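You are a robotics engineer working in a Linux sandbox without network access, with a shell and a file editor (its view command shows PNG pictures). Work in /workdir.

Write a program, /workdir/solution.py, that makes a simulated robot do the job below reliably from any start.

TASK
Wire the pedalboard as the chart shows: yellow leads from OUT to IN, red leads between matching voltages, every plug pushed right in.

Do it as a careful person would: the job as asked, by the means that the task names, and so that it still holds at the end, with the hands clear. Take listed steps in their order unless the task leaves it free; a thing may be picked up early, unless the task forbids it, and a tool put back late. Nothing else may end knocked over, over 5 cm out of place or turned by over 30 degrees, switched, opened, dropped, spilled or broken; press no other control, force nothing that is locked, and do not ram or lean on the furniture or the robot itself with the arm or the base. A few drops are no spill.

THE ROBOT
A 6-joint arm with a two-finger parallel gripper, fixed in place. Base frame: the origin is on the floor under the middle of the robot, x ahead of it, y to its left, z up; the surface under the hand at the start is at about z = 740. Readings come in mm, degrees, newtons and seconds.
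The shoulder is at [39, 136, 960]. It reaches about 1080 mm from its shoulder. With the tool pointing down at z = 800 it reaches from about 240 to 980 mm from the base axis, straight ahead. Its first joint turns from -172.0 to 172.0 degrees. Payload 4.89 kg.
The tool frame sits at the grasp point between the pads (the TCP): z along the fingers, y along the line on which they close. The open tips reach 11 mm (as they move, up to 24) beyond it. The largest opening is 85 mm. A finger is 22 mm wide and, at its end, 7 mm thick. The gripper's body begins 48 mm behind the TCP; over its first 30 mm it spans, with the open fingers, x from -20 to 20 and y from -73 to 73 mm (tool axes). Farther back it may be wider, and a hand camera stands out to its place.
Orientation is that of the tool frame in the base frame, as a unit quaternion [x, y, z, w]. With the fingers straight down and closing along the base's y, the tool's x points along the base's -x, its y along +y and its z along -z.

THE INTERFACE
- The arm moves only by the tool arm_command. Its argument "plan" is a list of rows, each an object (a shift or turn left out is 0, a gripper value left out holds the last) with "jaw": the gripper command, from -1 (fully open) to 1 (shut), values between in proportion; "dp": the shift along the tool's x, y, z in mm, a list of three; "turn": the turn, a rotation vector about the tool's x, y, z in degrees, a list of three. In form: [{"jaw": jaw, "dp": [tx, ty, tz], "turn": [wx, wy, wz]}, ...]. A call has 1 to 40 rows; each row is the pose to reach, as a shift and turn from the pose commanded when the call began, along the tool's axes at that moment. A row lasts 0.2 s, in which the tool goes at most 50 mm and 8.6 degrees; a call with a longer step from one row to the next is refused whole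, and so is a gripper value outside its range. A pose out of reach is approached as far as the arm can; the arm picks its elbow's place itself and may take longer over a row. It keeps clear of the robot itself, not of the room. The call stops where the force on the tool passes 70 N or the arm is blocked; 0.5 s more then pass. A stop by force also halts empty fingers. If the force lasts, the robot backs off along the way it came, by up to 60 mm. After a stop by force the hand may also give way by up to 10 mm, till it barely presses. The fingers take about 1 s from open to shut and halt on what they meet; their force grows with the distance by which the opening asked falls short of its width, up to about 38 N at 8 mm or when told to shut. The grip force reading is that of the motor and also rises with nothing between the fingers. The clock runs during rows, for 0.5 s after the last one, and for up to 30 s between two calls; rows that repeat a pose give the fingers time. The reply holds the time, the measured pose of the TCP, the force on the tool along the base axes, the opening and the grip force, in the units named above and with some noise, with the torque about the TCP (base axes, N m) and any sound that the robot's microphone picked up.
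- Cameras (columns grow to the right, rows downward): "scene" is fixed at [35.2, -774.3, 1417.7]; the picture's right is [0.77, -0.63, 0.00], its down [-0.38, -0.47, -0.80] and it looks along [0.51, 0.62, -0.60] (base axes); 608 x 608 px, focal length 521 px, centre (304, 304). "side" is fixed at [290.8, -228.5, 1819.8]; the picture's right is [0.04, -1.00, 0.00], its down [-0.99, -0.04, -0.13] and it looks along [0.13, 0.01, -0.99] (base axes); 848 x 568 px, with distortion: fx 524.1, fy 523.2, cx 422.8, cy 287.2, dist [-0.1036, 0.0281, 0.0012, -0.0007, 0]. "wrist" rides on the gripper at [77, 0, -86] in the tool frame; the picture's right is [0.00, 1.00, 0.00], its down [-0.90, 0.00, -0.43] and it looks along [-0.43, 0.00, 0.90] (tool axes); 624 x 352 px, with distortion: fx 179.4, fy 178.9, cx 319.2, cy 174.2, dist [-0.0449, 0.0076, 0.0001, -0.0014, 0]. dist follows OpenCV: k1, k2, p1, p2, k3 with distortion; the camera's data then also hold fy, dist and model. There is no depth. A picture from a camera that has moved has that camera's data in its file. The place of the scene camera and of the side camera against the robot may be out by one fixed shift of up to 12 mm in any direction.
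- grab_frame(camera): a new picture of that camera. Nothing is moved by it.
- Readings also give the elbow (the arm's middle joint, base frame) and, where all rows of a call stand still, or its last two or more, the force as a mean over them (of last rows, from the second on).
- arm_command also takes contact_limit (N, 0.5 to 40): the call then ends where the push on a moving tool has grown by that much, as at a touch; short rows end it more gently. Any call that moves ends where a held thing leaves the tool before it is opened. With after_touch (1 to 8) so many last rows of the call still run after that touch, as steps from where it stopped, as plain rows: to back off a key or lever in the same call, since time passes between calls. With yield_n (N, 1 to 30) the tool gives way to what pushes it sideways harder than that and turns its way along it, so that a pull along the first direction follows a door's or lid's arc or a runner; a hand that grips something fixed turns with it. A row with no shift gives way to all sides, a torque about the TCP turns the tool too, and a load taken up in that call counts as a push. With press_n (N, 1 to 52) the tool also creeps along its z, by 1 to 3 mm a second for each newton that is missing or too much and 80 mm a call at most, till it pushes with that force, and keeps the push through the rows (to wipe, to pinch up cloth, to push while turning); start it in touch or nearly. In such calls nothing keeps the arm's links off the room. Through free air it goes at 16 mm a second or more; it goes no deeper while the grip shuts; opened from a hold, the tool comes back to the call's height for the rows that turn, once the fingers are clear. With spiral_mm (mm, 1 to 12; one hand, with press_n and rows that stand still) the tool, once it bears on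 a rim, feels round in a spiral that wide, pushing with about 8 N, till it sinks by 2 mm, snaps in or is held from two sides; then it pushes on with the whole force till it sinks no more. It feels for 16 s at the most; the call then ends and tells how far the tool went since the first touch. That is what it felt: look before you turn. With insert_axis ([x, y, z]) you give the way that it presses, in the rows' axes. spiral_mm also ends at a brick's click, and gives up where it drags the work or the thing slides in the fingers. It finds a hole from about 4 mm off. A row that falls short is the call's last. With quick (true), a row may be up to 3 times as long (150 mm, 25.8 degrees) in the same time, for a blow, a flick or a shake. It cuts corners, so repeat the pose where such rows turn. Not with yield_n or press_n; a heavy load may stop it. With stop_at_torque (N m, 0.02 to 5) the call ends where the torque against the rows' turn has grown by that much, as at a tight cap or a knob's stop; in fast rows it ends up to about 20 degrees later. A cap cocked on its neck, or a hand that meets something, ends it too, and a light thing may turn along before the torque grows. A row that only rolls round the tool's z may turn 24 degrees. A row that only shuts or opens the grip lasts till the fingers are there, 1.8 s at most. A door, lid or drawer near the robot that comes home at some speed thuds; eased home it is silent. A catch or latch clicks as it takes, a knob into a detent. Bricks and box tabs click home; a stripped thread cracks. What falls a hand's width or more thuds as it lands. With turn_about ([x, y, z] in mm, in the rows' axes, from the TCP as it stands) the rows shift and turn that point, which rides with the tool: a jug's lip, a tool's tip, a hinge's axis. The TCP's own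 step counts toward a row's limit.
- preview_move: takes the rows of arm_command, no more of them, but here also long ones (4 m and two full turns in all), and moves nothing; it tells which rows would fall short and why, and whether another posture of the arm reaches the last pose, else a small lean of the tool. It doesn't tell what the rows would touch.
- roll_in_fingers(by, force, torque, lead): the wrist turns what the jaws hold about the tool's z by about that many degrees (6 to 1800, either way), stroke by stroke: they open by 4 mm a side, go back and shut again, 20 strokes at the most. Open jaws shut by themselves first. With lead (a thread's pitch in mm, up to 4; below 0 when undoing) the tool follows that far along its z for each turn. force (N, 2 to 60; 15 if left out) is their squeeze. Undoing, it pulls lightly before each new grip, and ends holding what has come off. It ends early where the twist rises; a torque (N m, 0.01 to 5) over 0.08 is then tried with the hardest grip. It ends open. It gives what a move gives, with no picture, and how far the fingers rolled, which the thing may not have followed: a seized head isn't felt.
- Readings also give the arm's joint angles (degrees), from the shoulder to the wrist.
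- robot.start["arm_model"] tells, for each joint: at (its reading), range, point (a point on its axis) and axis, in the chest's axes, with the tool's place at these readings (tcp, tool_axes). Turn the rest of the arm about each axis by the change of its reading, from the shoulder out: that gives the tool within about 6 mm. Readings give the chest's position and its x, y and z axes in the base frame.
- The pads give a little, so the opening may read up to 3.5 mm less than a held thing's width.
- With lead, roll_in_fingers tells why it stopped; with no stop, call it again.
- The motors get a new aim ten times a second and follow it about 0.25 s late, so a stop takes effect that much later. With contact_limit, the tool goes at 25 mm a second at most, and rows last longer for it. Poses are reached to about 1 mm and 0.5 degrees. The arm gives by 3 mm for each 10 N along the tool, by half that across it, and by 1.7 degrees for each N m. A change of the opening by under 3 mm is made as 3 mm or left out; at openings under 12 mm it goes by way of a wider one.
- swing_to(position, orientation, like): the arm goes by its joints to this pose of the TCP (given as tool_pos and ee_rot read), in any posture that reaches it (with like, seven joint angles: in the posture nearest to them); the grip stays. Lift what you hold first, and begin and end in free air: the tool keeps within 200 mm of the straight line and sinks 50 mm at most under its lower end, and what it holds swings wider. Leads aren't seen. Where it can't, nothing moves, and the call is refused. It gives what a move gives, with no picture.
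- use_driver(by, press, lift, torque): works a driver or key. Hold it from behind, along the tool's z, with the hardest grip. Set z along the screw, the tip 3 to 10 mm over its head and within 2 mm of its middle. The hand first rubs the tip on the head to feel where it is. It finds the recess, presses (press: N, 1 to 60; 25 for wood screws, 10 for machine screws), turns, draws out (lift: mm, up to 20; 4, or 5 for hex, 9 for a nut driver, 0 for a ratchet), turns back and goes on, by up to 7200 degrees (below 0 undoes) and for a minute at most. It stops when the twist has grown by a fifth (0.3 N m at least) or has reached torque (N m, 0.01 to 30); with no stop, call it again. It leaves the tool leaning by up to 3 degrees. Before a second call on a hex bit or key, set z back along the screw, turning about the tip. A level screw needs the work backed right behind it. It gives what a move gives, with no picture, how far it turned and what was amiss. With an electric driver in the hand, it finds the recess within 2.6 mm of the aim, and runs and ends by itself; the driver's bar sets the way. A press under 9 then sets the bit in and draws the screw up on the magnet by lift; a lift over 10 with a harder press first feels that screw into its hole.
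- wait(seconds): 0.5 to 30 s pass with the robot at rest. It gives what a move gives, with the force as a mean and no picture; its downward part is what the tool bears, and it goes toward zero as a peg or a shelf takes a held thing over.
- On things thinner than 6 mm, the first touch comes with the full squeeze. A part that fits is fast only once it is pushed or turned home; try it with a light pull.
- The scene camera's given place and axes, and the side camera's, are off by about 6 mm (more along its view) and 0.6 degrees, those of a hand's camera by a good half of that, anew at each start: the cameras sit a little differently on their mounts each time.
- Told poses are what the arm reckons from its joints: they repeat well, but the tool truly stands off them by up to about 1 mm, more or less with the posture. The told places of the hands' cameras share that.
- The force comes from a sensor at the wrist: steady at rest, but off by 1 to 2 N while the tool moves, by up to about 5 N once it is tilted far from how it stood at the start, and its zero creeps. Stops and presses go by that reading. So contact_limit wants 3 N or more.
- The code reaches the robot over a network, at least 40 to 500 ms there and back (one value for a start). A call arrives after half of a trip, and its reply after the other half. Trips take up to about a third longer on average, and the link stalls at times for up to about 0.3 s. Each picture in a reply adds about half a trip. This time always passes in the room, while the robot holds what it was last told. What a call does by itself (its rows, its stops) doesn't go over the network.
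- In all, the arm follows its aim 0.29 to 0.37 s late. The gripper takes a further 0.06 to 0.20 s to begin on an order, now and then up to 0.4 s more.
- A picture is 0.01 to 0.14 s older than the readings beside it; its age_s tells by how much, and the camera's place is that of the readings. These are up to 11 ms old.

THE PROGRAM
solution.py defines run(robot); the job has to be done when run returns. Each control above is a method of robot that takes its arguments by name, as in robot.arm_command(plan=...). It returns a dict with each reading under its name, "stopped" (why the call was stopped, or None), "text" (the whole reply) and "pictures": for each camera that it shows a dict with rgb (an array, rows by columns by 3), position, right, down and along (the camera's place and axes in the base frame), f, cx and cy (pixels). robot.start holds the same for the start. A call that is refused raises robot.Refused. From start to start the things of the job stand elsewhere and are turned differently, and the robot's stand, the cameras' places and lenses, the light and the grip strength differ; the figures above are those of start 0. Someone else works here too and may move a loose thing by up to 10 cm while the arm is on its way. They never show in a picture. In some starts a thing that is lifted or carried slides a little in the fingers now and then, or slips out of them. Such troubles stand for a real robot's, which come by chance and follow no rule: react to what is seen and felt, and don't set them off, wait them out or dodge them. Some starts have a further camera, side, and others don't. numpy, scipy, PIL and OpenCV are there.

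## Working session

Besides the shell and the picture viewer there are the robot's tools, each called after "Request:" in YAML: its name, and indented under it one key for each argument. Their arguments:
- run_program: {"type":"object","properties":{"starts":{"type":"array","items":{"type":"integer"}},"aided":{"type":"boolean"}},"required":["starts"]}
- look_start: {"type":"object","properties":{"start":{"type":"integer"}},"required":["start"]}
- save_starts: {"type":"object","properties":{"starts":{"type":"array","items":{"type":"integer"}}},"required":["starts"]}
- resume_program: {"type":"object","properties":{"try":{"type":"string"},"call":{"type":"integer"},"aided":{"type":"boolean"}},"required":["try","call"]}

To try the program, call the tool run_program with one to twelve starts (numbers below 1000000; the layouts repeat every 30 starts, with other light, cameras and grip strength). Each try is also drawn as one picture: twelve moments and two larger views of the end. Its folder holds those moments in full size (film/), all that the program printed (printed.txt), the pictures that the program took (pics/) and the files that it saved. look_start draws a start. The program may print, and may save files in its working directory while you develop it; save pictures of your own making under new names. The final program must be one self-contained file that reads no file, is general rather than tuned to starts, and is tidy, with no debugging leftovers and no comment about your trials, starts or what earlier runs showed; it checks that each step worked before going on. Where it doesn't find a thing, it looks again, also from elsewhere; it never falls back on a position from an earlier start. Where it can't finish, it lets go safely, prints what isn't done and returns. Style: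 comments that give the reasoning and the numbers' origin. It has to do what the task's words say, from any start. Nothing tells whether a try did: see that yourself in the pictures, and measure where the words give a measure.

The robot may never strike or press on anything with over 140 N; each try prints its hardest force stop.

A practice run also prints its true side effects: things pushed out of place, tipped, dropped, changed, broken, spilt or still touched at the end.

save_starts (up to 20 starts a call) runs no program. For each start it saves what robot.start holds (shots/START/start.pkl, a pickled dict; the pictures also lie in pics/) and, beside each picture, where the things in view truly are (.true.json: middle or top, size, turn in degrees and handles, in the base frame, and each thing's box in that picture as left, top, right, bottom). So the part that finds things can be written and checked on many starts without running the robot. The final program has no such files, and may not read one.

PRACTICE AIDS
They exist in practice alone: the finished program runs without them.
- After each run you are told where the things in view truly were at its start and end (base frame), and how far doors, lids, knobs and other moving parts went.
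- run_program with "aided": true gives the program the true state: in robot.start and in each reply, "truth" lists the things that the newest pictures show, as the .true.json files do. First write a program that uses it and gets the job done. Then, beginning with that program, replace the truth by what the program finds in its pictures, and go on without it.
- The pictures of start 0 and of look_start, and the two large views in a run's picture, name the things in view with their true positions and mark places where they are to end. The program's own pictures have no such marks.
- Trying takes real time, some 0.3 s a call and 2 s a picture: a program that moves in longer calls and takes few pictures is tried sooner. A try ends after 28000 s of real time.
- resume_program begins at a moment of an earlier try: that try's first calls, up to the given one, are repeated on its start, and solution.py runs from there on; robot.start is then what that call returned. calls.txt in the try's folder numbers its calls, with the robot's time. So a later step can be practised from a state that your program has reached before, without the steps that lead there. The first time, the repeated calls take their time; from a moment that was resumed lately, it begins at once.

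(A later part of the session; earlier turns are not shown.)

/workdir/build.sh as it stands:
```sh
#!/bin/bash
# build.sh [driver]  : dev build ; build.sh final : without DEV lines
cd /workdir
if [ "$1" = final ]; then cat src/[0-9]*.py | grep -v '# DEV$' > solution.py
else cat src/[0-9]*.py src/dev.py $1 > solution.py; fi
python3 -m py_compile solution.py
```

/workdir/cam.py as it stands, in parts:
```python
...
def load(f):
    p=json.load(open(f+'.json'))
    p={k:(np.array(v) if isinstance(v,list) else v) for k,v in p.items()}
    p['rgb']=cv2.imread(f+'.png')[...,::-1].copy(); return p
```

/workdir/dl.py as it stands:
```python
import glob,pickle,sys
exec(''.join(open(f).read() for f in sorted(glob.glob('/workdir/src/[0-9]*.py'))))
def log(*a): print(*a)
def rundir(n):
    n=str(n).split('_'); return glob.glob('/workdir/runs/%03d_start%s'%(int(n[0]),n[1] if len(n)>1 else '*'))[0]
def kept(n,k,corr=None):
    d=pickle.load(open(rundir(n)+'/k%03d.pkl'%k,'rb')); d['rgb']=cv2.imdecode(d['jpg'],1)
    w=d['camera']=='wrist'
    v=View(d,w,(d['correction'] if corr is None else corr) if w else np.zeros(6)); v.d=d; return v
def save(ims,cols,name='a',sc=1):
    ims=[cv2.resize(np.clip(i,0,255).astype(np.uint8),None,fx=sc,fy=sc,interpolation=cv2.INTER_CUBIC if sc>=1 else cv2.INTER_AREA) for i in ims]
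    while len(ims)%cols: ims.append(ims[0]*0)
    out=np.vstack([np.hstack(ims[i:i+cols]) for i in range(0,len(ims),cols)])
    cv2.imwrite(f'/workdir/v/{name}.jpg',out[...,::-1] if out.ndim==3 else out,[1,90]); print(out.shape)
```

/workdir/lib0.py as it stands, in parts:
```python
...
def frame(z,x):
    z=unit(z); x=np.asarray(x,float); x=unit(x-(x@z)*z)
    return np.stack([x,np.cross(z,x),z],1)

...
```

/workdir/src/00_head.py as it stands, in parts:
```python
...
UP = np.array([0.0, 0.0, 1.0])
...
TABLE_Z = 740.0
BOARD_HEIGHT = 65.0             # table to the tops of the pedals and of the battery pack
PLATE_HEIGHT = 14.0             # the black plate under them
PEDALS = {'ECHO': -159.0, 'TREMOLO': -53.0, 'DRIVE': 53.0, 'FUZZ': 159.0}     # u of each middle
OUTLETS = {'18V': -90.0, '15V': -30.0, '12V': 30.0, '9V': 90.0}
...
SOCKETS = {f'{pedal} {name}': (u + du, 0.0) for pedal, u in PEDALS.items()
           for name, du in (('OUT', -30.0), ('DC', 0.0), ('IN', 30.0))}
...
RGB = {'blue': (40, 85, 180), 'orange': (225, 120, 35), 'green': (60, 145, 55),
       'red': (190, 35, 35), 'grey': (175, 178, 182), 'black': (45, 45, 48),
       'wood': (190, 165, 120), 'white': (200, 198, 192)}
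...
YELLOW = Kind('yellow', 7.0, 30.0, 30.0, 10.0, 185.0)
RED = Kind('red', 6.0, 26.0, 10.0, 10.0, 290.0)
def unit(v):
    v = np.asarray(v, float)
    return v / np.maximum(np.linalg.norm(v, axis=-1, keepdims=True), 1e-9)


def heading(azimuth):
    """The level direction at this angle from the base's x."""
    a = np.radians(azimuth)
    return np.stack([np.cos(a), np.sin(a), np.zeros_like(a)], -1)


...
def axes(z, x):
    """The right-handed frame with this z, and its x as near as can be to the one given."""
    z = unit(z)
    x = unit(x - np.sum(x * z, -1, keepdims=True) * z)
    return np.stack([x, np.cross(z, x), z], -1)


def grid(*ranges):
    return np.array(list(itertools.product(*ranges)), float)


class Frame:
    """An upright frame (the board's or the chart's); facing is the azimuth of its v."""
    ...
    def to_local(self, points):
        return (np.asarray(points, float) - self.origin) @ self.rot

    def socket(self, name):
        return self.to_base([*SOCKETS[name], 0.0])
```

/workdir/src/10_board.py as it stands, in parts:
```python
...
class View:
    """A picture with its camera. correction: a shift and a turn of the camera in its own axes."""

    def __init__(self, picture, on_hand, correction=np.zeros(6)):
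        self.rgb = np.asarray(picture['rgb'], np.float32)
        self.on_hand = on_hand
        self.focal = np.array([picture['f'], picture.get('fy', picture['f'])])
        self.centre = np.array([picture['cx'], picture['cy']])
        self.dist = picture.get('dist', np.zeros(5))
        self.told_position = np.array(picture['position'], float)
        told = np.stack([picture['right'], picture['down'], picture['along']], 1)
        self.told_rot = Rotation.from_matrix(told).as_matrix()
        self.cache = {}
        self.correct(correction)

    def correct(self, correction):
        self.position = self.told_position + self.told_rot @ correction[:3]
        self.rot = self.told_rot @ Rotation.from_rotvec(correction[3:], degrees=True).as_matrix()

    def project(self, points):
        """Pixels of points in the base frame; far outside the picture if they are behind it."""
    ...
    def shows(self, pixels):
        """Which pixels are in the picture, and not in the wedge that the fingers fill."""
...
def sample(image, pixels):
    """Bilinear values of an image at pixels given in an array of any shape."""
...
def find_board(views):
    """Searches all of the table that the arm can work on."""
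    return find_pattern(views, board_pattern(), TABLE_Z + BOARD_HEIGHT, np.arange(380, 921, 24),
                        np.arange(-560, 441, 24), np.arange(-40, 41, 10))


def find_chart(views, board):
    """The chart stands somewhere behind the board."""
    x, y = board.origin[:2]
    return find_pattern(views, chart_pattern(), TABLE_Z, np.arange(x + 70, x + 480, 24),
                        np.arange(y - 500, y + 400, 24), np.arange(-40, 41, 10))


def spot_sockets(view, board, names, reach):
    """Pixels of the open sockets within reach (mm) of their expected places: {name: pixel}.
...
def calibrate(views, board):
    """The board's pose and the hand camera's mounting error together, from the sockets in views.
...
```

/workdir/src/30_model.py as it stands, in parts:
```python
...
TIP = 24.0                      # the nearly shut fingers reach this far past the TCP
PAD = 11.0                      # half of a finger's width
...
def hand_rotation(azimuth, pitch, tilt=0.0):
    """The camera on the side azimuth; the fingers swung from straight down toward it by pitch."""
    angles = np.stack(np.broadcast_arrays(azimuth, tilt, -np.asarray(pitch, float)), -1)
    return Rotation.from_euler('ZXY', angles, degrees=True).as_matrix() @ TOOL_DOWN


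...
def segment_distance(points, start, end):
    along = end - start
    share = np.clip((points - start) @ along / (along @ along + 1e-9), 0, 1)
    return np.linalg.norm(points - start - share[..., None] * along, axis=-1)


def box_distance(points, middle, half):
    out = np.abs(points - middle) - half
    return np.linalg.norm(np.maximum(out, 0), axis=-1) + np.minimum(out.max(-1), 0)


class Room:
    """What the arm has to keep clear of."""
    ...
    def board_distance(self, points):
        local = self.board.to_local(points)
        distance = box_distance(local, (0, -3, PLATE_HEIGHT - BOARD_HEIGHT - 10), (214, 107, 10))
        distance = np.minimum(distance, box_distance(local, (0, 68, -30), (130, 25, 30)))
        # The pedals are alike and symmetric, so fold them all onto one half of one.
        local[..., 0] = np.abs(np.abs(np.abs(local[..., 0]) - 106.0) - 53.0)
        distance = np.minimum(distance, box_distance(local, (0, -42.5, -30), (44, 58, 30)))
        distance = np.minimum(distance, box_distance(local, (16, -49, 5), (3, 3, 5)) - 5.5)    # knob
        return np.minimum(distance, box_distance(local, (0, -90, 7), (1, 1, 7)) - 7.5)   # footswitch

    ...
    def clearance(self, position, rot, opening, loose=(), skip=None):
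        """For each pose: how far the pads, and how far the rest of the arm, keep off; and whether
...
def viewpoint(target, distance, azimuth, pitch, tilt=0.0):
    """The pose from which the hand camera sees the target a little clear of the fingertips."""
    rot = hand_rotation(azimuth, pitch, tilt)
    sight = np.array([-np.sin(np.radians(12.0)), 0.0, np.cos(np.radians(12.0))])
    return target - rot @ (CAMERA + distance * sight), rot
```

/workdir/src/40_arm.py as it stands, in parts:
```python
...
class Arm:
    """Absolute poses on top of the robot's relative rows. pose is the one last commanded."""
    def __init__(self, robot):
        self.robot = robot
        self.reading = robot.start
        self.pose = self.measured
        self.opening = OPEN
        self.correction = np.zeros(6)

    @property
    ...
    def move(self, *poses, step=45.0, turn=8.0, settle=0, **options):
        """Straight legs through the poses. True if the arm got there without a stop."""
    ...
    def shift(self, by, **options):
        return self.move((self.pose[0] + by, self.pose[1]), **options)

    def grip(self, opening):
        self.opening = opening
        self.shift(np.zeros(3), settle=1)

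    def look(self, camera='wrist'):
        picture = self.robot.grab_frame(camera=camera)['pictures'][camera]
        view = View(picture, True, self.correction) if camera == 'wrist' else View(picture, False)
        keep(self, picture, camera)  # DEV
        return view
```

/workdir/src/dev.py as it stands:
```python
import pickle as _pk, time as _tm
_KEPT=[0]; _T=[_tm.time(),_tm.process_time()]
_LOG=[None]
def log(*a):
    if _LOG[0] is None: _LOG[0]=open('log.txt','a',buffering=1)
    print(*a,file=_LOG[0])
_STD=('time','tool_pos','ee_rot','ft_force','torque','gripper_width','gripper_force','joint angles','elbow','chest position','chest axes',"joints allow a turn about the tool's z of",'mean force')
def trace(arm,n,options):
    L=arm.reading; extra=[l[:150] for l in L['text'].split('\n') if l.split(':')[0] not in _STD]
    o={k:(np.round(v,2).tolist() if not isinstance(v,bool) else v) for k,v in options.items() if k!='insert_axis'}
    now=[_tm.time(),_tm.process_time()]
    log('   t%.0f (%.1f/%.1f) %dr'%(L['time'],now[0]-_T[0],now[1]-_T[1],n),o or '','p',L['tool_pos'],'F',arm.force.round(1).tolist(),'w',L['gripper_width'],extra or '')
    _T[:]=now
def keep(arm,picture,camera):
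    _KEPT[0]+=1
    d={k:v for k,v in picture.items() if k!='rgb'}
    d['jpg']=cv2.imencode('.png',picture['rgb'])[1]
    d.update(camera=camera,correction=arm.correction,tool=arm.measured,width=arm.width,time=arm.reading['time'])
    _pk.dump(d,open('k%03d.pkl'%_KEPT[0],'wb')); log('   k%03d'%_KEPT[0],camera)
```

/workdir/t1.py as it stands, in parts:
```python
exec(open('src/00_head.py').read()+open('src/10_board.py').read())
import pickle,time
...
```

View /workdir/v/a.jpg

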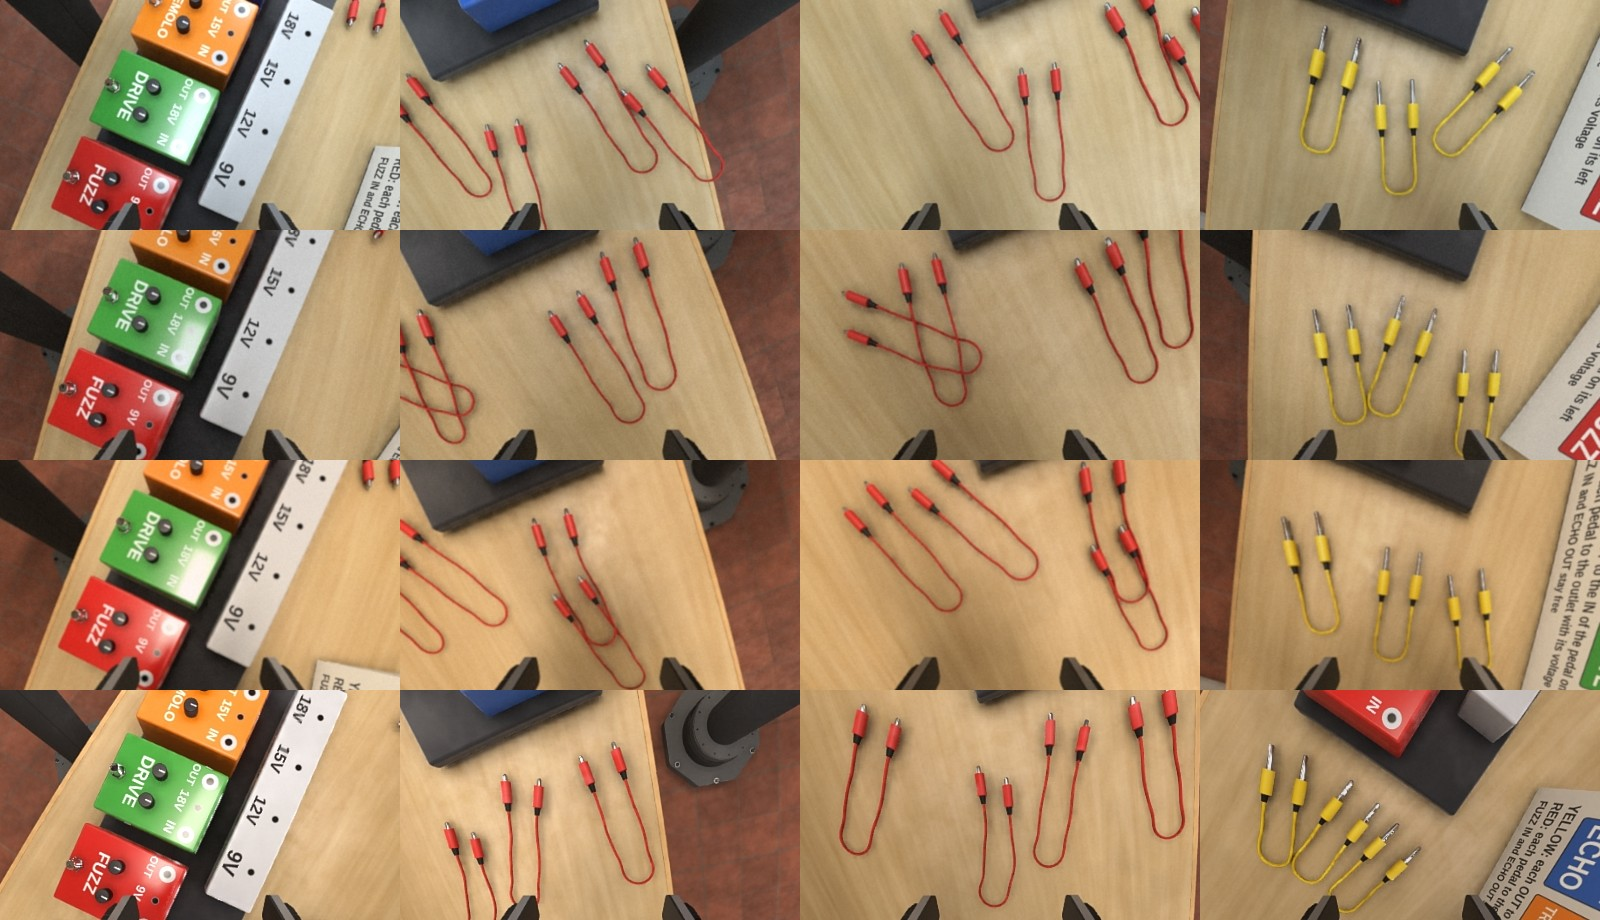

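```bash
cd /workdir; cat > t2.py <<'E'
exec(open('dl.py').read())
data=[]
for r in ['7_0','7_5','7_16','7_26']:
    o,f,c,_,_=pickle.load(open(rundir(r)+'/cal.pkl','rb')); b=Frame(o,f)
    V=[kept(r,k,c) for k in range(1,5)]
    data.append((V,[spot_sockets(v,b,SOCKETS,3) for v in V],np.r_[o,f,c]))
def loc(n,g):
    u,v=SOCKETS[n]
    if v: return [u/60*g[2],g[3],g[4]]
    p=PEDALS[n.split()[0]]; return [p/106*g[0]+(u-p)/30*g[1],0,0]
def res(x):
    out=[]
    for i,(V,S,_) in enumerate(data):
        y=x[5+10*i:15+10*i]; b=Frame(y[:3],y[3])
        for v,s in zip(V,S):
            v.correct(y[4:])
            if s: out.append((v.project(b.to_base([loc(n,x) for n in s]))-list(s.values())).ravel())
    return np.concatenate(out)
x=least_squares(res,np.r_[106,30,60,77,0,np.concatenate([d[2] for d in data])],loss='soft_l1',f_scale=.3).x
print(x[:5].round(2),x[5:].reshape(4,10).round(2),np.median(np.abs(res(x))))
E
python3 t2.py
cat > src/20_plugs.py <<'E'
# ---------------------------------------------------------------------------------------------
# Finding plugs.
# ---------------------------------------------------------------------------------------------
@dataclass(eq=False)
class Plug:
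    """middle is the middle of the barrel, axis points to the pin."""
    kind: Kind
    middle: np.ndarray
    axis: np.ndarray
    quality: float = 1.0

    @property
    def face(self):
        return self.middle + self.kind.barrel / 2 * self.axis

    @property
    def tip(self):
        return self.face + self.kind.pin * self.axis

    @property
    def tail(self):
        return self.middle - (self.kind.barrel / 2 + self.kind.boot) * self.axis

    def to_base(self, pose):
        return Plug(self.kind, pose[0] + pose[1] @ self.middle, pose[1] @ self.axis, self.quality)

    def to_tool(self, pose):
        return Plug(self.kind, (self.middle - pose[0]) @ pose[1], self.axis @ pose[1], self.quality)


def white_balance(views, board):
    """Gains that take a camera's colour cast off, judged by the bare table round the board."""
    spots = board.to_base(grid(np.arange(-380, 381, 20), np.arange(-130, 180, 20), [-BOARD_HEIGHT]))
    spots = spots[box_distance(board.to_local(spots), (0, 0, -BOARD_HEIGHT), (240, 130, 1)) > 0]
    colours = []
    for view in views:
        pixels = view.project(spots)
        colours.append(sample(view.rgb, pixels[view.shows(pixels)]))
    colours = np.concatenate(colours) + 1.0
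    wood = np.median(colours / colours[:, 1:2], 0)
    return (np.array(RGB['wood']) / RGB['wood'][1] / wood).astype(np.float32)


def ramp(values, low, high):
    return np.clip((values - low) / (high - low), 0, 1)


def colour_map(view, kind):
    """For each pixel: how much it has the lead's colour, and how much the boot's (both 0 to 1).

    Ratios are used, so that shade doesn't matter. Each ramp runs from what the table or the
    orange pedal give to what the lead gives.
    """
    if kind not in view.cache:
        r, g, b = np.moveaxis(view.rgb * view.gains, -1, 0)
        bright = np.maximum(np.maximum(r, g), b)
        scale = bright + 12
        if kind is YELLOW:
            colour = ramp((np.minimum(r, g) - b) / scale, 0.30, 0.54) * ramp(g / (r + 1), 0.62, 0.72)
        else:
            colour = ramp((r - np.maximum(g, b)) / scale, 0.22, 0.55) * ramp((g - b) / scale, 0.32, 0.22)
        around = cv2.GaussianBlur(cv2.dilate(bright, np.ones((9, 9))), (0, 0), 3)
        dark = ramp(bright / (around + 1), 0.7, 0.35) * (1 - colour)
        view.cache[kind] = np.stack([colour, dark], -1).astype(np.float32)
    return view.cache[kind]


def plug_quality(views, kind, middles, directions):
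    """How much like a plug the pictures look at these poses: about 1 for a real one.

    The barrel has to be coloured and the strips beside it and past its ends not, and the boot
    and the cord's start have to be where they belong.
    """
    half, r = kind.barrel / 2, kind.radius
    barrel = grid(np.linspace(-half + 3, half - 3, 5), (-0.55 * r, 0, 0.55 * r))
    sides = grid(np.linspace(-half + 2, half - 2, 4), (-r - 2.5, r + 2.5))
    ends = grid((-half - 5, half + 5), (-0.7 * r, 0, 0.7 * r))
    boot = grid((-half - 5, -half - 7.5), (0,))
    cord = grid((-half - kind.boot - 3, -half - kind.boot - 6), (0,))
    spots = np.concatenate([barrel, sides, ends, boot, cord])
    splits = np.cumsum([len(barrel), len(sides), len(ends), len(boot)])
    total, count, worst = 0.0, 0, 9.0
    for view in views:
        across = unit(np.cross(directions, middles - view.position))
        pixels = view.project(middles[..., None, :] + spots[:, :1] * directions[..., None, :]
                              + spots[:, 1:] * across[..., None, :])
        inner, beside, past, black, thin = (part.mean(-2) for part in
                                            np.split(sample(colour_map(view, kind), pixels), splits, -2))
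        score = (0.7 * (inner[..., 0] - beside[..., 0] - 0.7 * past[..., 0])
                 + inner[..., 0] * (0.2 * black[..., 1] + 0.15 * thin[..., 0]))
        shown = view.shows(pixels[..., :len(barrel), :]).all(-1)
        total, count = total + score * shown, count + shown
        worst = np.minimum(worst, np.where(shown, score, 9.0))
    return np.where(count >= min(len(views), 2), 0.7 * total / np.maximum(count, 1) + 0.3 * worst, 0.0)


def pixel_rays(view, pixels):
    """Unit rays through pixels, in the base frame."""
    matrix = np.array([[view.focal[0], 0, view.centre[0]], [0, view.focal[1], view.centre[1]], [0, 0, 1]])
    flat = cv2.undistortPoints(pixels.reshape(-1, 1, 2).astype(float), matrix, np.asarray(view.dist))[:, 0]
    return unit(np.column_stack([flat, np.ones(len(flat))])) @ view.rot.T


def outline_misfit(plug, view, rays, seen):
    """The barrel and the boot, drawn with soft edges along these rays, less what is seen there."""
    kind, offset = plug.kind, plug.middle - view.position
    cosine = rays @ plug.axis
    sine = np.sqrt(np.maximum(1 - cosine ** 2, 0.02))
    aside = np.abs(np.cross(rays, plug.axis) @ offset) / sine       # from the axis to each ray
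    along = (cosine * (rays @ offset) - offset @ plug.axis) / sine ** 2
    soft = 2.5 * np.linalg.norm(offset) / view.focal[0]             # edges are 2.5 pixels wide

    def cylinder(middle, half, radius):
        bulge = np.sqrt(np.maximum(radius ** 2 - aside ** 2, 0)) * np.abs(cosine)
        past_end = (np.abs(along - middle) - half) * sine - bulge
        return ramp(radius - aside, -soft / 2, soft / 2) * ramp(-past_end, -soft / 2, soft / 2)

    barrel = cylinder(0.0, kind.barrel / 2, kind.radius)
    boot = cylinder(-(kind.barrel + kind.boot) / 2, kind.boot / 2, 0.55 * kind.radius) * (1 - barrel)
    return np.concatenate([barrel - seen[:, 0], 0.4 * (boot - seen[:, 1])])


def fit_plug(views, plug, moves, turns, stiffness=0.02):
    """Fits a plug to its outline, moving it only along the moves and turning it toward the turns."""
    kind, data = plug.kind, []
    for view in views:
        ends = view.project(np.array([plug.face, plug.tail]))
        reach = (kind.radius + 5) * view.focal[0] / np.linalg.norm(plug.middle - view.position) * 1.3
        low, high = (ends.min(0) - reach).astype(int), (ends.max(0) + reach).astype(int)
        if view.shows(view.project(plug.middle)) and (high - low).max() < 250:
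            pixels = np.stack(np.meshgrid(*map(np.arange, low, high)), -1).reshape(-1, 2).astype(float)
            pixels = pixels[(segment_distance(pixels, *ends) < reach) & view.shows(pixels)]
            data.append((view, pixel_rays(view, pixels), sample(colour_map(view, kind), pixels)))
    if not data:
        return Plug(kind, plug.middle, plug.axis, 0.0)

    def posed(values):      # a turn is counted as mm at 20 mm from the middle
        return Plug(kind, plug.middle + values[:len(moves)] @ moves,
                    unit(plug.axis + values[len(moves):] @ turns / 20.0))

    def misfit(values):
        return np.concatenate([outline_misfit(posed(values), *d) for d in data] + [stiffness * values])

    fitted = posed(least_squares(lambda x: misfit(x - 10), np.full(len(moves) + len(turns), 10.0),
                                 diff_step=0.01, xtol=1e-3, ftol=1e-4, max_nfev=20).x - 10)
    fitted.quality = float(plug_quality(views, kind, fitted.middle, fitted.axis))
    return fitted


def fit_free(views, plug):
    across = axes(plug.axis, np.array([0.6, 0.48, 0.64])).T[:2]
    return fit_plug(views, plug, np.eye(3), across)


def fit_lying(views, plug):
    return fit_plug(views, plug, np.eye(3)[:2], unit(np.cross(plug.axis, UP))[None])


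def blob_response(views, kind, points):
    """How much there is a blob of the colour, as thick as a barrel, at each point in all views."""
    response, count = np.full(len(points), 9.0), 0
    for view in views:
        pixels = view.project(points)
        shown = view.shows(pixels)
        if shown.any():
            size = kind.radius * view.focal[0] / np.median(np.linalg.norm(points[shown] - view.position, axis=1))
            colour = colour_map(view, kind)[..., 0]
            blobs = cv2.GaussianBlur(colour, (0, 0), 0.8 * size) - cv2.GaussianBlur(colour, (0, 0), 3 * size)
            response = np.where(shown, np.minimum(response, sample(blobs, pixels)), response)
            count = count + shown
    return np.where(count >= min(len(views), 2), response, 0.0)


def find_plugs(views, kind, points, lying, most=12):
    """The plugs whose barrels are near any of the points, the clearest first.

    If they are taken to be lying on the table, one view will do; otherwise it takes two.
    """
    if lying:
        directions, nudges = heading(np.arange(0.0, 360.0, 10.0)), grid(*[(-4, -2, 0, 2, 4)] * 2, (0,))
    else:
        index = np.arange(240) + 0.5        # evenly over the sphere, on a golden-angle spiral
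        height = 1 - index / 120
        directions = heading(137.508 * index) * np.sqrt(1 - height ** 2)[:, None] + height[:, None] * UP
        nudges = np.concatenate([np.zeros((1, 3)), 3.5 * np.eye(3), -3.5 * np.eye(3)])
    response = blob_response(views, kind, points)
    points, response = points[response > 0.2], response[response > 0.2]
    plugs = []
    for _ in range(3 * most):
        if not len(points) or len(plugs) >= most:
            break
        peak = points[np.argmax(response)]
        middles, tried = np.broadcast_arrays((peak + nudges)[:, None], directions[None])
        scores = plug_quality(views, kind, middles, tried)
        best = np.unravel_index(np.argmax(scores), scores.shape)
        spent = np.linalg.norm(points - peak, axis=1) < 11
        if scores[best] > 0.35:
            plug = (fit_lying if lying else fit_free)(views, Plug(kind, middles[best], tried[best]))
            if plug.quality > 0.5 and all(np.linalg.norm(plug.middle - p.middle) > 10 for p in plugs):
                plugs.append(plug)
                spent |= segment_distance(points, plug.face, plug.tail) < kind.radius + 3
        points, response = points[~spent], response[~spent]
    return sorted(plugs, key=lambda p: -p.quality)


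def box_points(low, high, step):
    ranges = [np.arange(a, b + 0.1, step) for a, b in zip(low, high)]
    return np.stack(np.meshgrid(*ranges, indexing='ij'), -1).reshape(-1, 3)


E
python3 - <<'E'
s=open('/workdir/src/10_board.py').read()
s=s.replace("correction=np.zeros(6)):","correction=np.zeros(6), gains=1.0):").replace("        self.on_hand = on_hand\n","        self.on_hand, self.gains = on_hand, gains\n")
open('/workdir/src/10_board.py','w').write(s)
E
cat > t3.py <<'E'
exec(open('dl.py').read())
import json,time
for r in ['7_0','7_5','7_16','7_26']:
    o,f,c,_,_=pickle.load(open(rundir(r)+'/cal.pkl','rb')); b=Frame(o,f)
    V=[kept(r,k,c) for k in range(1,9)]
    g=white_balance(V[:4],b)
    for v in V: v.gains=g
    T=json.load(open(f'shots/{r[2:]}/pics/000_side.true.json'))['things']
    print(r,g.round(2))
    for kind,vs,u0,u1 in ((RED,V[4:6],-520,-215),(YELLOW,V[6:8],215,500)):
        tr=np.array([x['centre'] for x in T if 'plug' in x['name'] and kind.colour in x['name']])
        for lying in (True,False):
            t=time.time()
            z=kind.radius-BOARD_HEIGHT
            pts=b.to_base(box_points((u0,-250,z),(u1,350,z if lying else z+8),2 if lying else 4))
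            P=find_plugs(vs[:1] if lying else vs,kind,pts,lying); t=time.time()-t
            s=''
            for p in P:
                c=(p.tip+p.tail)/2; e=c-tr[np.argmin(np.linalg.norm(tr-c,axis=1))]
                s+=' %.2f'%p.quality+('(%.0f,%.0f,%.0f;%.0f)'%(*e,np.degrees(p.axis[2])) if np.linalg.norm(e)<25 else '')
            print(' ',kind.colour,lying,'%.2fs'%t,len(P),s)
E
python3 t3.py
```

```text
[ 1.056e+02  3.007e+01  6.007e+01  7.707e+01 -7.000e-02] [[ 5.1899e+02 -1.6765e+02  8.0525e+02 -2.0000e-01  3.4000e-01  3.4000e-01
  -5.3200e+00 -0.0000e+00 -5.0000e-02 -4.0000e-02]
 [ 6.6363e+02 -6.7700e+00  8.0527e+02 -7.7700e+00 -3.1000e-01  5.2700e+00
   2.1400e+00  5.3000e-01  1.1000e-01 -2.1000e-01]
 [ 6.6664e+02 -6.0830e+01  8.0543e+02 -4.0000e+00  1.7000e-01  4.4100e+00
  -3.7500e+00 -1.7000e-01 -1.4000e-01 -2.9000e-01]
 [ 7.1893e+02 -5.6390e+01  8.0614e+02  7.7400e+00  3.0000e-01 -9.9000e-01
   0.0000e+00 -4.3000e-01 -3.5000e-01  3.4000e-01]] 0.09130529486858308
7_0 [1.04 1.   0.93]
  red True 0.20s 8  1.05(-1,-0,0;0) 1.05 1.04 1.04(-0,-1,0;0) 1.03(-0,-1,0;0) 1.02 1.01 0.75(1,-1,0;0)
  red False 0.67s 7  1.03(-0,-0,0;-3) 1.02(-1,-0,-0;-5) 1.02 1.01 0.99 0.99 0.69(2,-0,3;12)
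  yellow True 0.20s 6  1.03(-1,1,0;0) 1.02(-1,-2,0;0) 1.02(-1,1,0;0) 1.02(-1,-2,0;0) 0.99(-1,-1,0;0) 0.98(-1,-2,0;0)
  yellow False 0.65s 6  1.01(-1,-1,1;5) 1.00(-1,-1,-0;1) 1.00(-1,-1,-1;1) 0.99(-1,-1,1;4) 0.88(0,1,-2;-10) 0.83(0,1,-2;-10)
7_5 [0.98 1.   0.99]
  red True 0.18s 8  1.05(1,0,0;0) 1.04(0,0,0;0) 1.04 1.04 1.03(0,1,0;0) 1.03(0,1,0;0) 0.98 0.97
  red False 0.59s 6  1.04 1.04(0,0,-0;-0) 1.03(0,1,-1;-1) 1.01 0.60 0.51
  yellow True 0.20s 6  1.01(0,1,0;0) 1.00(1,1,0;0) 1.00(-0,1,0;0) 0.99(-0,1,0;0) 0.99(1,0,0;0) 0.98(0,0,0;0)
  yellow False 0.45s 6  1.01(-1,1,1;4) 1.00(1,0,-0;1) 0.99(0,0,1;4) 0.98(1,-0,0;2) 0.97(0,1,-0;1) 0.97(-0,1,1;6)
7_16 [0.93 1.   1.06]
  red True 0.13s 7  1.03 1.03 0.99(0,-1,0;0) 0.99(-0,-1,0;0) 0.92(1,1,0;0) 0.74(-2,-0,0;0) 0.52
  red False 0.49s 6  1.00(0,-2,-1;3) 0.91(-0,-1,-1;2) 0.89(1,0,1;4) 0.86 0.82 0.75(-1,-0,-1;9)
  yellow True 0.16s 6  1.00(1,-1,0;0) 0.98(1,-2,0;0) 0.98(0,-2,0;0) 0.97(1,-1,0;0) 0.96(0,-2,0;0) 0.91(0,-1,0;0)
  yellow False 0.54s 6  0.98(1,-1,1;6) 0.97(1,-2,1;3) 0.96(0,-2,0;3) 0.92(1,-2,1;8) 0.91(0,-2,1;5) 0.91(-0,-3,1;5)
7_26 [0.95 1.   1.01]
  red True 0.15s 7  1.05(1,-0,1;0) 1.04(0,-0,1;0) 1.03 1.03(-0,-1,1;0) 1.03(0,-0,1;0) 1.02 1.01
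  red False 0.50s 7  1.04 1.04(0,-1,1;-3) 1.04(1,-0,1;1) 1.03(-0,-1,1;-2) 1.03 1.00 0.99(0,-0,0;-2)
  yellow True 0.23s 6  1.04(0,-1,1;0) 1.03(1,-1,1;0) 1.02(1,-1,1;0) 1.02(0,-2,1;0) 1.01(0,-2,1;0) 1.01(0,-2,1;0)
  yellow False 0.70s 6  1.02(1,-1,2;4) 1.02(0,-1,1;1) 0.98(0,-1,1;3) 0.98(0,-2,1;-1) 0.98(0,-1,1;1) 0.95(0,-2,1;4)
```

```bash
cd /workdir; python3 - <<'E'
s=open('src/00_head.py').read()
s=s.replace("{'ECHO': -159.0, 'TREMOLO': -53.0, 'DRIVE': 53.0, 'FUZZ': 159.0} ","{'ECHO': -158.4, 'TREMOLO': -52.8, 'DRIVE': 52.8, 'FUZZ': 158.4} ").replace("BOARD_HEIGHT = 65.0","BOARD_HEIGHT = 65.5")
open('src/00_head.py','w').write(s)
s=open('src/30_model.py').read()
s=s.replace("- 106.0) - 53.0)","- 105.6) - 52.8)")
s+='''def grasp_pose(plug, side, angle, depth):
    """The hand on a plug: its z at angle to the plug's axis, leaning out to side, camera outmost.

    One corner of each pad passes the axis by depth (on the table that can be the radius at most).
    The other corner is the lowest part of the hand once the plug is upright, so it stays a few
    mm behind the barrel's face.
    """
    sine, cosine = np.sin(np.radians(angle)), np.cos(np.radians(angle))
    z, x = cosine * plug.axis - sine * side, sine * plug.axis + cosine * side
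    spare = min(plug.kind.barrel - 23.0, 5.0)
    corner = plug.face - min(2 * PAD * sine + spare, plug.kind.barrel - 5.0) * plug.axis - depth * side
    return corner - TIP * z + PAD * x, axes(z, x)


def upright_pose(held, face, azimuth):
    """The pose that holds a plug pin down with its face at a point, the hand leaning to azimuth."""
    rot = hand_rotation(azimuth, -np.degrees(np.arctan2(held.axis[0], held.axis[2])))
    return face - rot @ held.face, rot


def shifted(pose, by):
    return pose[0] + by, pose[1]


'''
open('src/30_model.py','w').write(s)
s=open('src/40_arm.py').read()
s=s.replace("        self.correction = np.zeros(6)\n","        self.correction, self.gains = np.zeros(6), 1.0      # of the hand camera\n").replace("View(picture, True, self.correction) if camera == 'wrist' else View(picture, False)","View(picture, True, self.correction, self.gains) if camera == 'wrist' else View(picture, False)")
open('src/40_arm.py','w').write(s)
s=open('src/dev.py').read()
s=s.replace("correction=arm.correction,","correction=arm.correction,gains=arm.gains,")
open('src/dev.py','w').write(s)
s=open('dl.py').read()
s=s.replace("if w else np.zeros(6)); v.d=d","if w else np.zeros(6),d.get('gains',1.0) if w else 1.0); v.d=d")
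open('dl.py','w').write(s)
E
cat > d_force.py <<'E'
def run(robot):
    arm=Arm(robot)
    V=[View(p,c=='wrist') for c,p in robot.start['pictures'].items()]
    board,q=find_board(V); chart,_=find_chart(V,board); room=Room(board,chart)
    f=board.facing
    def go(pose):
        arm.move(pose,settle=1); return arm.look()
    views=[go(viewpoint(board.to_base([u,v,0]),d,f+az,p)) for (u,v),d,az,p in [((0,20),230,180,10),((70,10),190,115,25),((0,10),175,180,-25),((-70,10),190,245,25)]]
    board,arm.correction,n,e=calibrate(views,board); room.board=board; arm.gains=white_balance(views,board); f=board.facing
    _pk.dump((board.origin,board.facing,arm.correction,chart.origin,chart.facing),open('cal.pkl','wb'))
    for kind,u,az,sock,lean in ((RED,-330,265,'18V',120),(YELLOW,310,95,'DRIVE IN',180)):
        arm.shift(UP*80)
        v=go(viewpoint(board.to_base([u,0,-60]),240,f+az,12))
        P=find_plugs([v],kind,board.to_base(box_points((u-110,-150,kind.radius-65.5),(u+110,150,kind.radius-65.5),2)),True)
        best=None
        for p in P:
            pose=grasp_pose(p,UP,42,kind.radius-0.7); a,b,ok=room.clearance(*pose,28,[q for q in P if q is not p])
            sc=min(a,8)+min(b,10)+10*p.quality-100*(not ok)
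            if best is None or sc>best[0]: best=sc,p
        plug=best[1]; arm.opening=28
        pose=grasp_pose(plug,UP,42,kind.radius-0.7)
        arm.move(shifted(pose,UP*120),shifted(pose,UP*45),settle=1); v=arm.look()
        plug=find_plugs([v],kind,plug.middle+box_points((-6,-6,0),(6,6,0),2),True,1)[0]
        pose=grasp_pose(plug,UP,42,kind.radius-0.7); held=plug.to_tool(pose)
        arm.move(shifted(pose,UP*15),pose,step=30); arm.grip(0); arm.look()
        arm.shift(UP*300)
        S=board.socket(sock)
        arm.move(upright_pose(held,S+UP*230,f+lean),upright_pose(held,S+UP*(kind.pin+5),f+lean),settle=2); arm.look()
        F0=arm.force; T0=np.array(arm.reading['torque'])
        for dep in ([2,4,6,8,10,12,14,16,18,20,22] if kind is RED else [3,8,16,20,23,25,27,29,31,33,35,37,39,41]):
            arm.move(upright_pose(held,S+UP*(kind.pin-dep),f+lean),settle=2)
            tip=held.to_base(arm.measured)
            log('DEP',kind.colour,dep,'tip',(tip.tip-S).round(1),'F',(arm.force-F0).round(1),'ax',np.degrees(tip.axis[:2]).round(1),'snap' in arm.reading['text'],arm.width)
            if 'snap' in arm.reading['text']: break
        arm.look()
        arm.move(upright_pose(held,S,f+lean),settle=2); log('DEP back',(arm.force-F0).round(1))
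        arm.grip(24); arm.look(); arm.shift(-arm.pose[1][:,2]*30+UP*20); arm.look(); arm.shift(UP*80)
    print('.')
E
./build.sh d_force.py
```

```text
(no output)
```

Request:
run_program:
  starts: [2,13,25]

```text
start 2: the program crashed; ended at 21 s after 13 calls; force stops 0; side effects: none; picture: runs/008_start2/film.png
truly, at the start (base frame, mm): yellow patch lead middle [574.0, -564.0, 744.0]; yellow patch plug middle [578.0, -481.0, 747.0], turned 2.0 degrees; yellow patch plug middle [618.0, -494.0, 747.0], turned 145.0 degrees; yellow patch lead middle [693.0, -537.0, 744.0]; yellow patch plug middle [663.0, -459.0, 747.0], turned 27.0 degrees; yellow patch plug middle [705.0, -454.0, 747.0], turned 170.0 degrees; yellow patch lead middle [811.0, -560.0, 744.0]; yellow patch plug middle [761.0, -494.0, 747.0], turned 42.0 degrees; yellow patch plug middle [800.0, -478.0, 747.0], turned -175.0 degrees; red power lead middle [562.0, 164.0, 742.0]; red power plug middle [529.0, 73.0, 746.0], turned 5.0 degrees; red power plug middle [571.0, 68.0, 746.0], turned 159.0 degrees; red power lead middle [676.0, 233.0, 744.0]; red power plug middle [622.0, 154.0, 746.0], turned 152.0 degrees; red power plug middle [656.0, 138.0, 746.0], turned 158.0 degrees; red power lead middle [721.0, 205.0, 742.0]
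truly, at the end (base frame, mm): yellow patch lead middle [574.0, -564.0, 744.0]; yellow patch plug middle [578.0, -481.0, 747.0], turned 2.0 degrees; yellow patch plug middle [618.0, -494.0, 747.0], turned 145.0 degrees; yellow patch lead middle [693.0, -537.0, 744.0]; yellow patch plug middle [663.0, -459.0, 747.0], turned 27.0 degrees; yellow patch plug middle [705.0, -454.0, 747.0], turned 170.0 degrees; yellow patch lead middle [811.0, -560.0, 744.0]; yellow patch plug middle [761.0, -494.0, 747.0], turned 42.0 degrees; yellow patch plug middle [800.0, -478.0, 747.0], turned -175.0 degrees; red power lead middle [562.0, 164.0, 742.0]; red power plug middle [529.0, 73.0, 746.0], turned 5.0 degrees; red power plug middle [571.0, 68.0, 746.0], turned 159.0 degrees; red power lead middle [676.0, 233.0, 744.0]; red power plug middle [622.0, 154.0, 746.0], turned 152.0 degrees; red power plug middle [656.0, 138.0, 746.0], turned 158.0 degrees; red power lead middle [721.0, 205.0, 742.0]
Traceback (most recent call last):
  File "solution.py", line 826, in run
    plug=find_plugs([v],kind,plug.middle+box_points((-6,-6,0),(6,6,0),2),True,1)[0]
         ~~~~~~~~~~~~~~~~~~~~~~~~~~~~~~~~~~~~~~~~~~~~~~~~~~~~~~~~~~~~~~~~~~~~~~~^^^
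IndexError: list index out of range

start 13: the program crashed; ended at 25 s after 13 calls; force stops 0; side effects: none; picture: runs/008_start13/film.png
truly, at the start (base frame, mm): yellow patch lead middle [585.0, -593.0, 745.0]; yellow patch plug middle [531.0, -530.0, 747.0], turned 28.0 degrees; yellow patch plug middle [566.0, -513.0, 747.0], turned 2.0 degrees; yellow patch lead middle [633.0, -584.0, 747.0]; yellow patch plug middle [636.0, -502.0, 747.0], turned -17.0 degrees; yellow patch plug middle [676.0, -512.0, 747.0], turned -26.0 degrees; yellow patch lead middle [735.0, -584.0, 744.0]; yellow patch plug middle [721.0, -502.0, 747.0], turned 15.0 degrees; yellow patch plug middle [763.0, -505.0, 747.0], turned 158.0 degrees; red power lead middle [503.0, 212.0, 742.0]; red power plug middle [467.0, 122.0, 746.0], turned 3.0 degrees; red power plug middle [509.0, 115.0, 746.0], turned 157.0 degrees; red power lead middle [566.0, 171.0, 742.0]; red power plug middle [567.0, 74.0, 746.0], turned 25.0 degrees; red power plug middle [608.0, 84.0, 746.0], turned 179.0 degrees; red power lead middle [665.0, 188.0, 742.0]
truly, at the end (base frame, mm): yellow patch lead middle [585.0, -593.0, 745.0]; yellow patch plug middle [531.0, -530.0, 747.0], turned 28.0 degrees; yellow patch plug middle [566.0, -513.0, 747.0], turned 2.0 degrees; yellow patch lead middle [633.0, -584.0, 747.0]; yellow patch plug middle [636.0, -502.0, 747.0], turned -17.0 degrees; yellow patch plug middle [676.0, -512.0, 747.0], turned -26.0 degrees; yellow patch lead middle [735.0, -584.0, 744.0]; yellow patch plug middle [721.0, -502.0, 747.0], turned 15.0 degrees; yellow patch plug middle [763.0, -505.0, 747.0], turned 158.0 degrees; red power lead middle [503.0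, 212.0, 742.0]; red power plug middle [467.0, 122.0, 746.0], turned 3.0 degrees; red power plug middle [509.0, 115.0, 746.0], turned 157.0 degrees; red power lead middle [566.0, 171.0, 742.0]; red power plug middle [567.0, 74.0, 746.0], turned 25.0 degrees; red power plug middle [608.0, 84.0, 746.0], turned 179.0 degrees; red power lead middle [665.0, 188.0, 742.0]
Traceback (most recent call last):
  File "solution.py", line 826, in run
    plug=find_plugs([v],kind,plug.middle+box_points((-6,-6,0),(6,6,0),2),True,1)[0]
         ~~~~~~~~~~~~~~~~~~~~~~~~~~~~~~~~~~~~~~~~~~~~~~~~~~~~~~~~~~~~~~~~~~~~~~~^^^
IndexError: list index out of range

start 25: the program crashed; ended at 20 s after 13 calls; force stops 0; side effects: none; picture: runs/008_start25/film.png
truly, at the start (base frame, mm): yellow patch lead middle [576.0, -375.0, 744.0]; yellow patch plug middle [520.0, -314.0, 747.0], turned 48.0 degrees; yellow patch plug middle [557.0, -295.0, 747.0], turned -169.0 degrees; yellow patch lead middle [641.0, -381.0, 744.0]; yellow patch plug middle [638.0, -298.0, 747.0], turned 8.0 degrees; yellow patch plug middle [679.0, -307.0, 747.0], turned 151.0 degrees; yellow patch lead middle [802.0, -382.0, 744.0]; yellow patch plug middle [756.0, -313.0, 747.0], turned 39.0 degrees; yellow patch plug middle [796.0, -300.0, 747.0], turned -178.0 degrees; red power lead middle [500.0, 353.0, 742.0]; red power plug middle [461.0, 265.0, 746.0], turned 1.0 degrees; red power plug middle [502.0, 256.0, 746.0], turned 155.0 degrees; red power lead middle [593.0, 379.0, 742.0]; red power plug middle [584.0, 283.0, 746.0], turned 19.0 degrees; red power plug middle [625.0, 288.0, 746.0], turned 173.0 degrees; red power lead middle [679.0, 407.0, 742.0]
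truly, at the end (base frame, mm): yellow patch lead middle [576.0, -375.0, 744.0]; yellow patch plug middle [520.0, -314.0, 747.0], turned 48.0 degrees; yellow patch plug middle [557.0, -295.0, 747.0], turned -169.0 degrees; yellow patch lead middle [641.0, -381.0, 744.0]; yellow patch plug middle [638.0, -298.0, 747.0], turned 8.0 degrees; yellow patch plug middle [679.0, -307.0, 747.0], turned 151.0 degrees; yellow patch lead middle [802.0, -382.0, 744.0]; yellow patch plug middle [756.0, -313.0, 747.0], turned 39.0 degrees; yellow patch plug middle [796.0, -300.0, 747.0], turned -178.0 degrees; red power lead middle [500.0, 353.0, 742.0]; red power plug middle [461.0, 265.0, 746.0], turned 1.0 degrees; red power plug middle [502.0, 256.0, 746.0], turned 155.0 degrees; red power lead middle [593.0, 379.0, 742.0]; red power plug middle [584.0, 283.0, 746.0], turned 19.0 degrees; red power plug middle [625.0, 288.0, 746.0], turned 173.0 degrees; red power lead middle [679.0, 407.0, 742.0]
Traceback (most recent call last):
  File "solution.py", line 826, in run
    plug=find_plugs([v],kind,plug.middle+box_points((-6,-6,0),(6,6,0),2),True,1)[0]
         ~~~~~~~~~~~~~~~~~~~~~~~~~~~~~~~~~~~~~~~~~~~~~~~~~~~~~~~~~~~~~~~~~~~~~~~^^^
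IndexError: list index out of range
```

```bash
cd /workdir; for d in runs/008*; do echo $d; grep -E "DEP|reach|stopp" $d/log.txt | sed 's/DEP //; s/  */ /g' | cut -c1-130; done
```

```text
runs/008_start13
runs/008_start2
runs/008_start25
```

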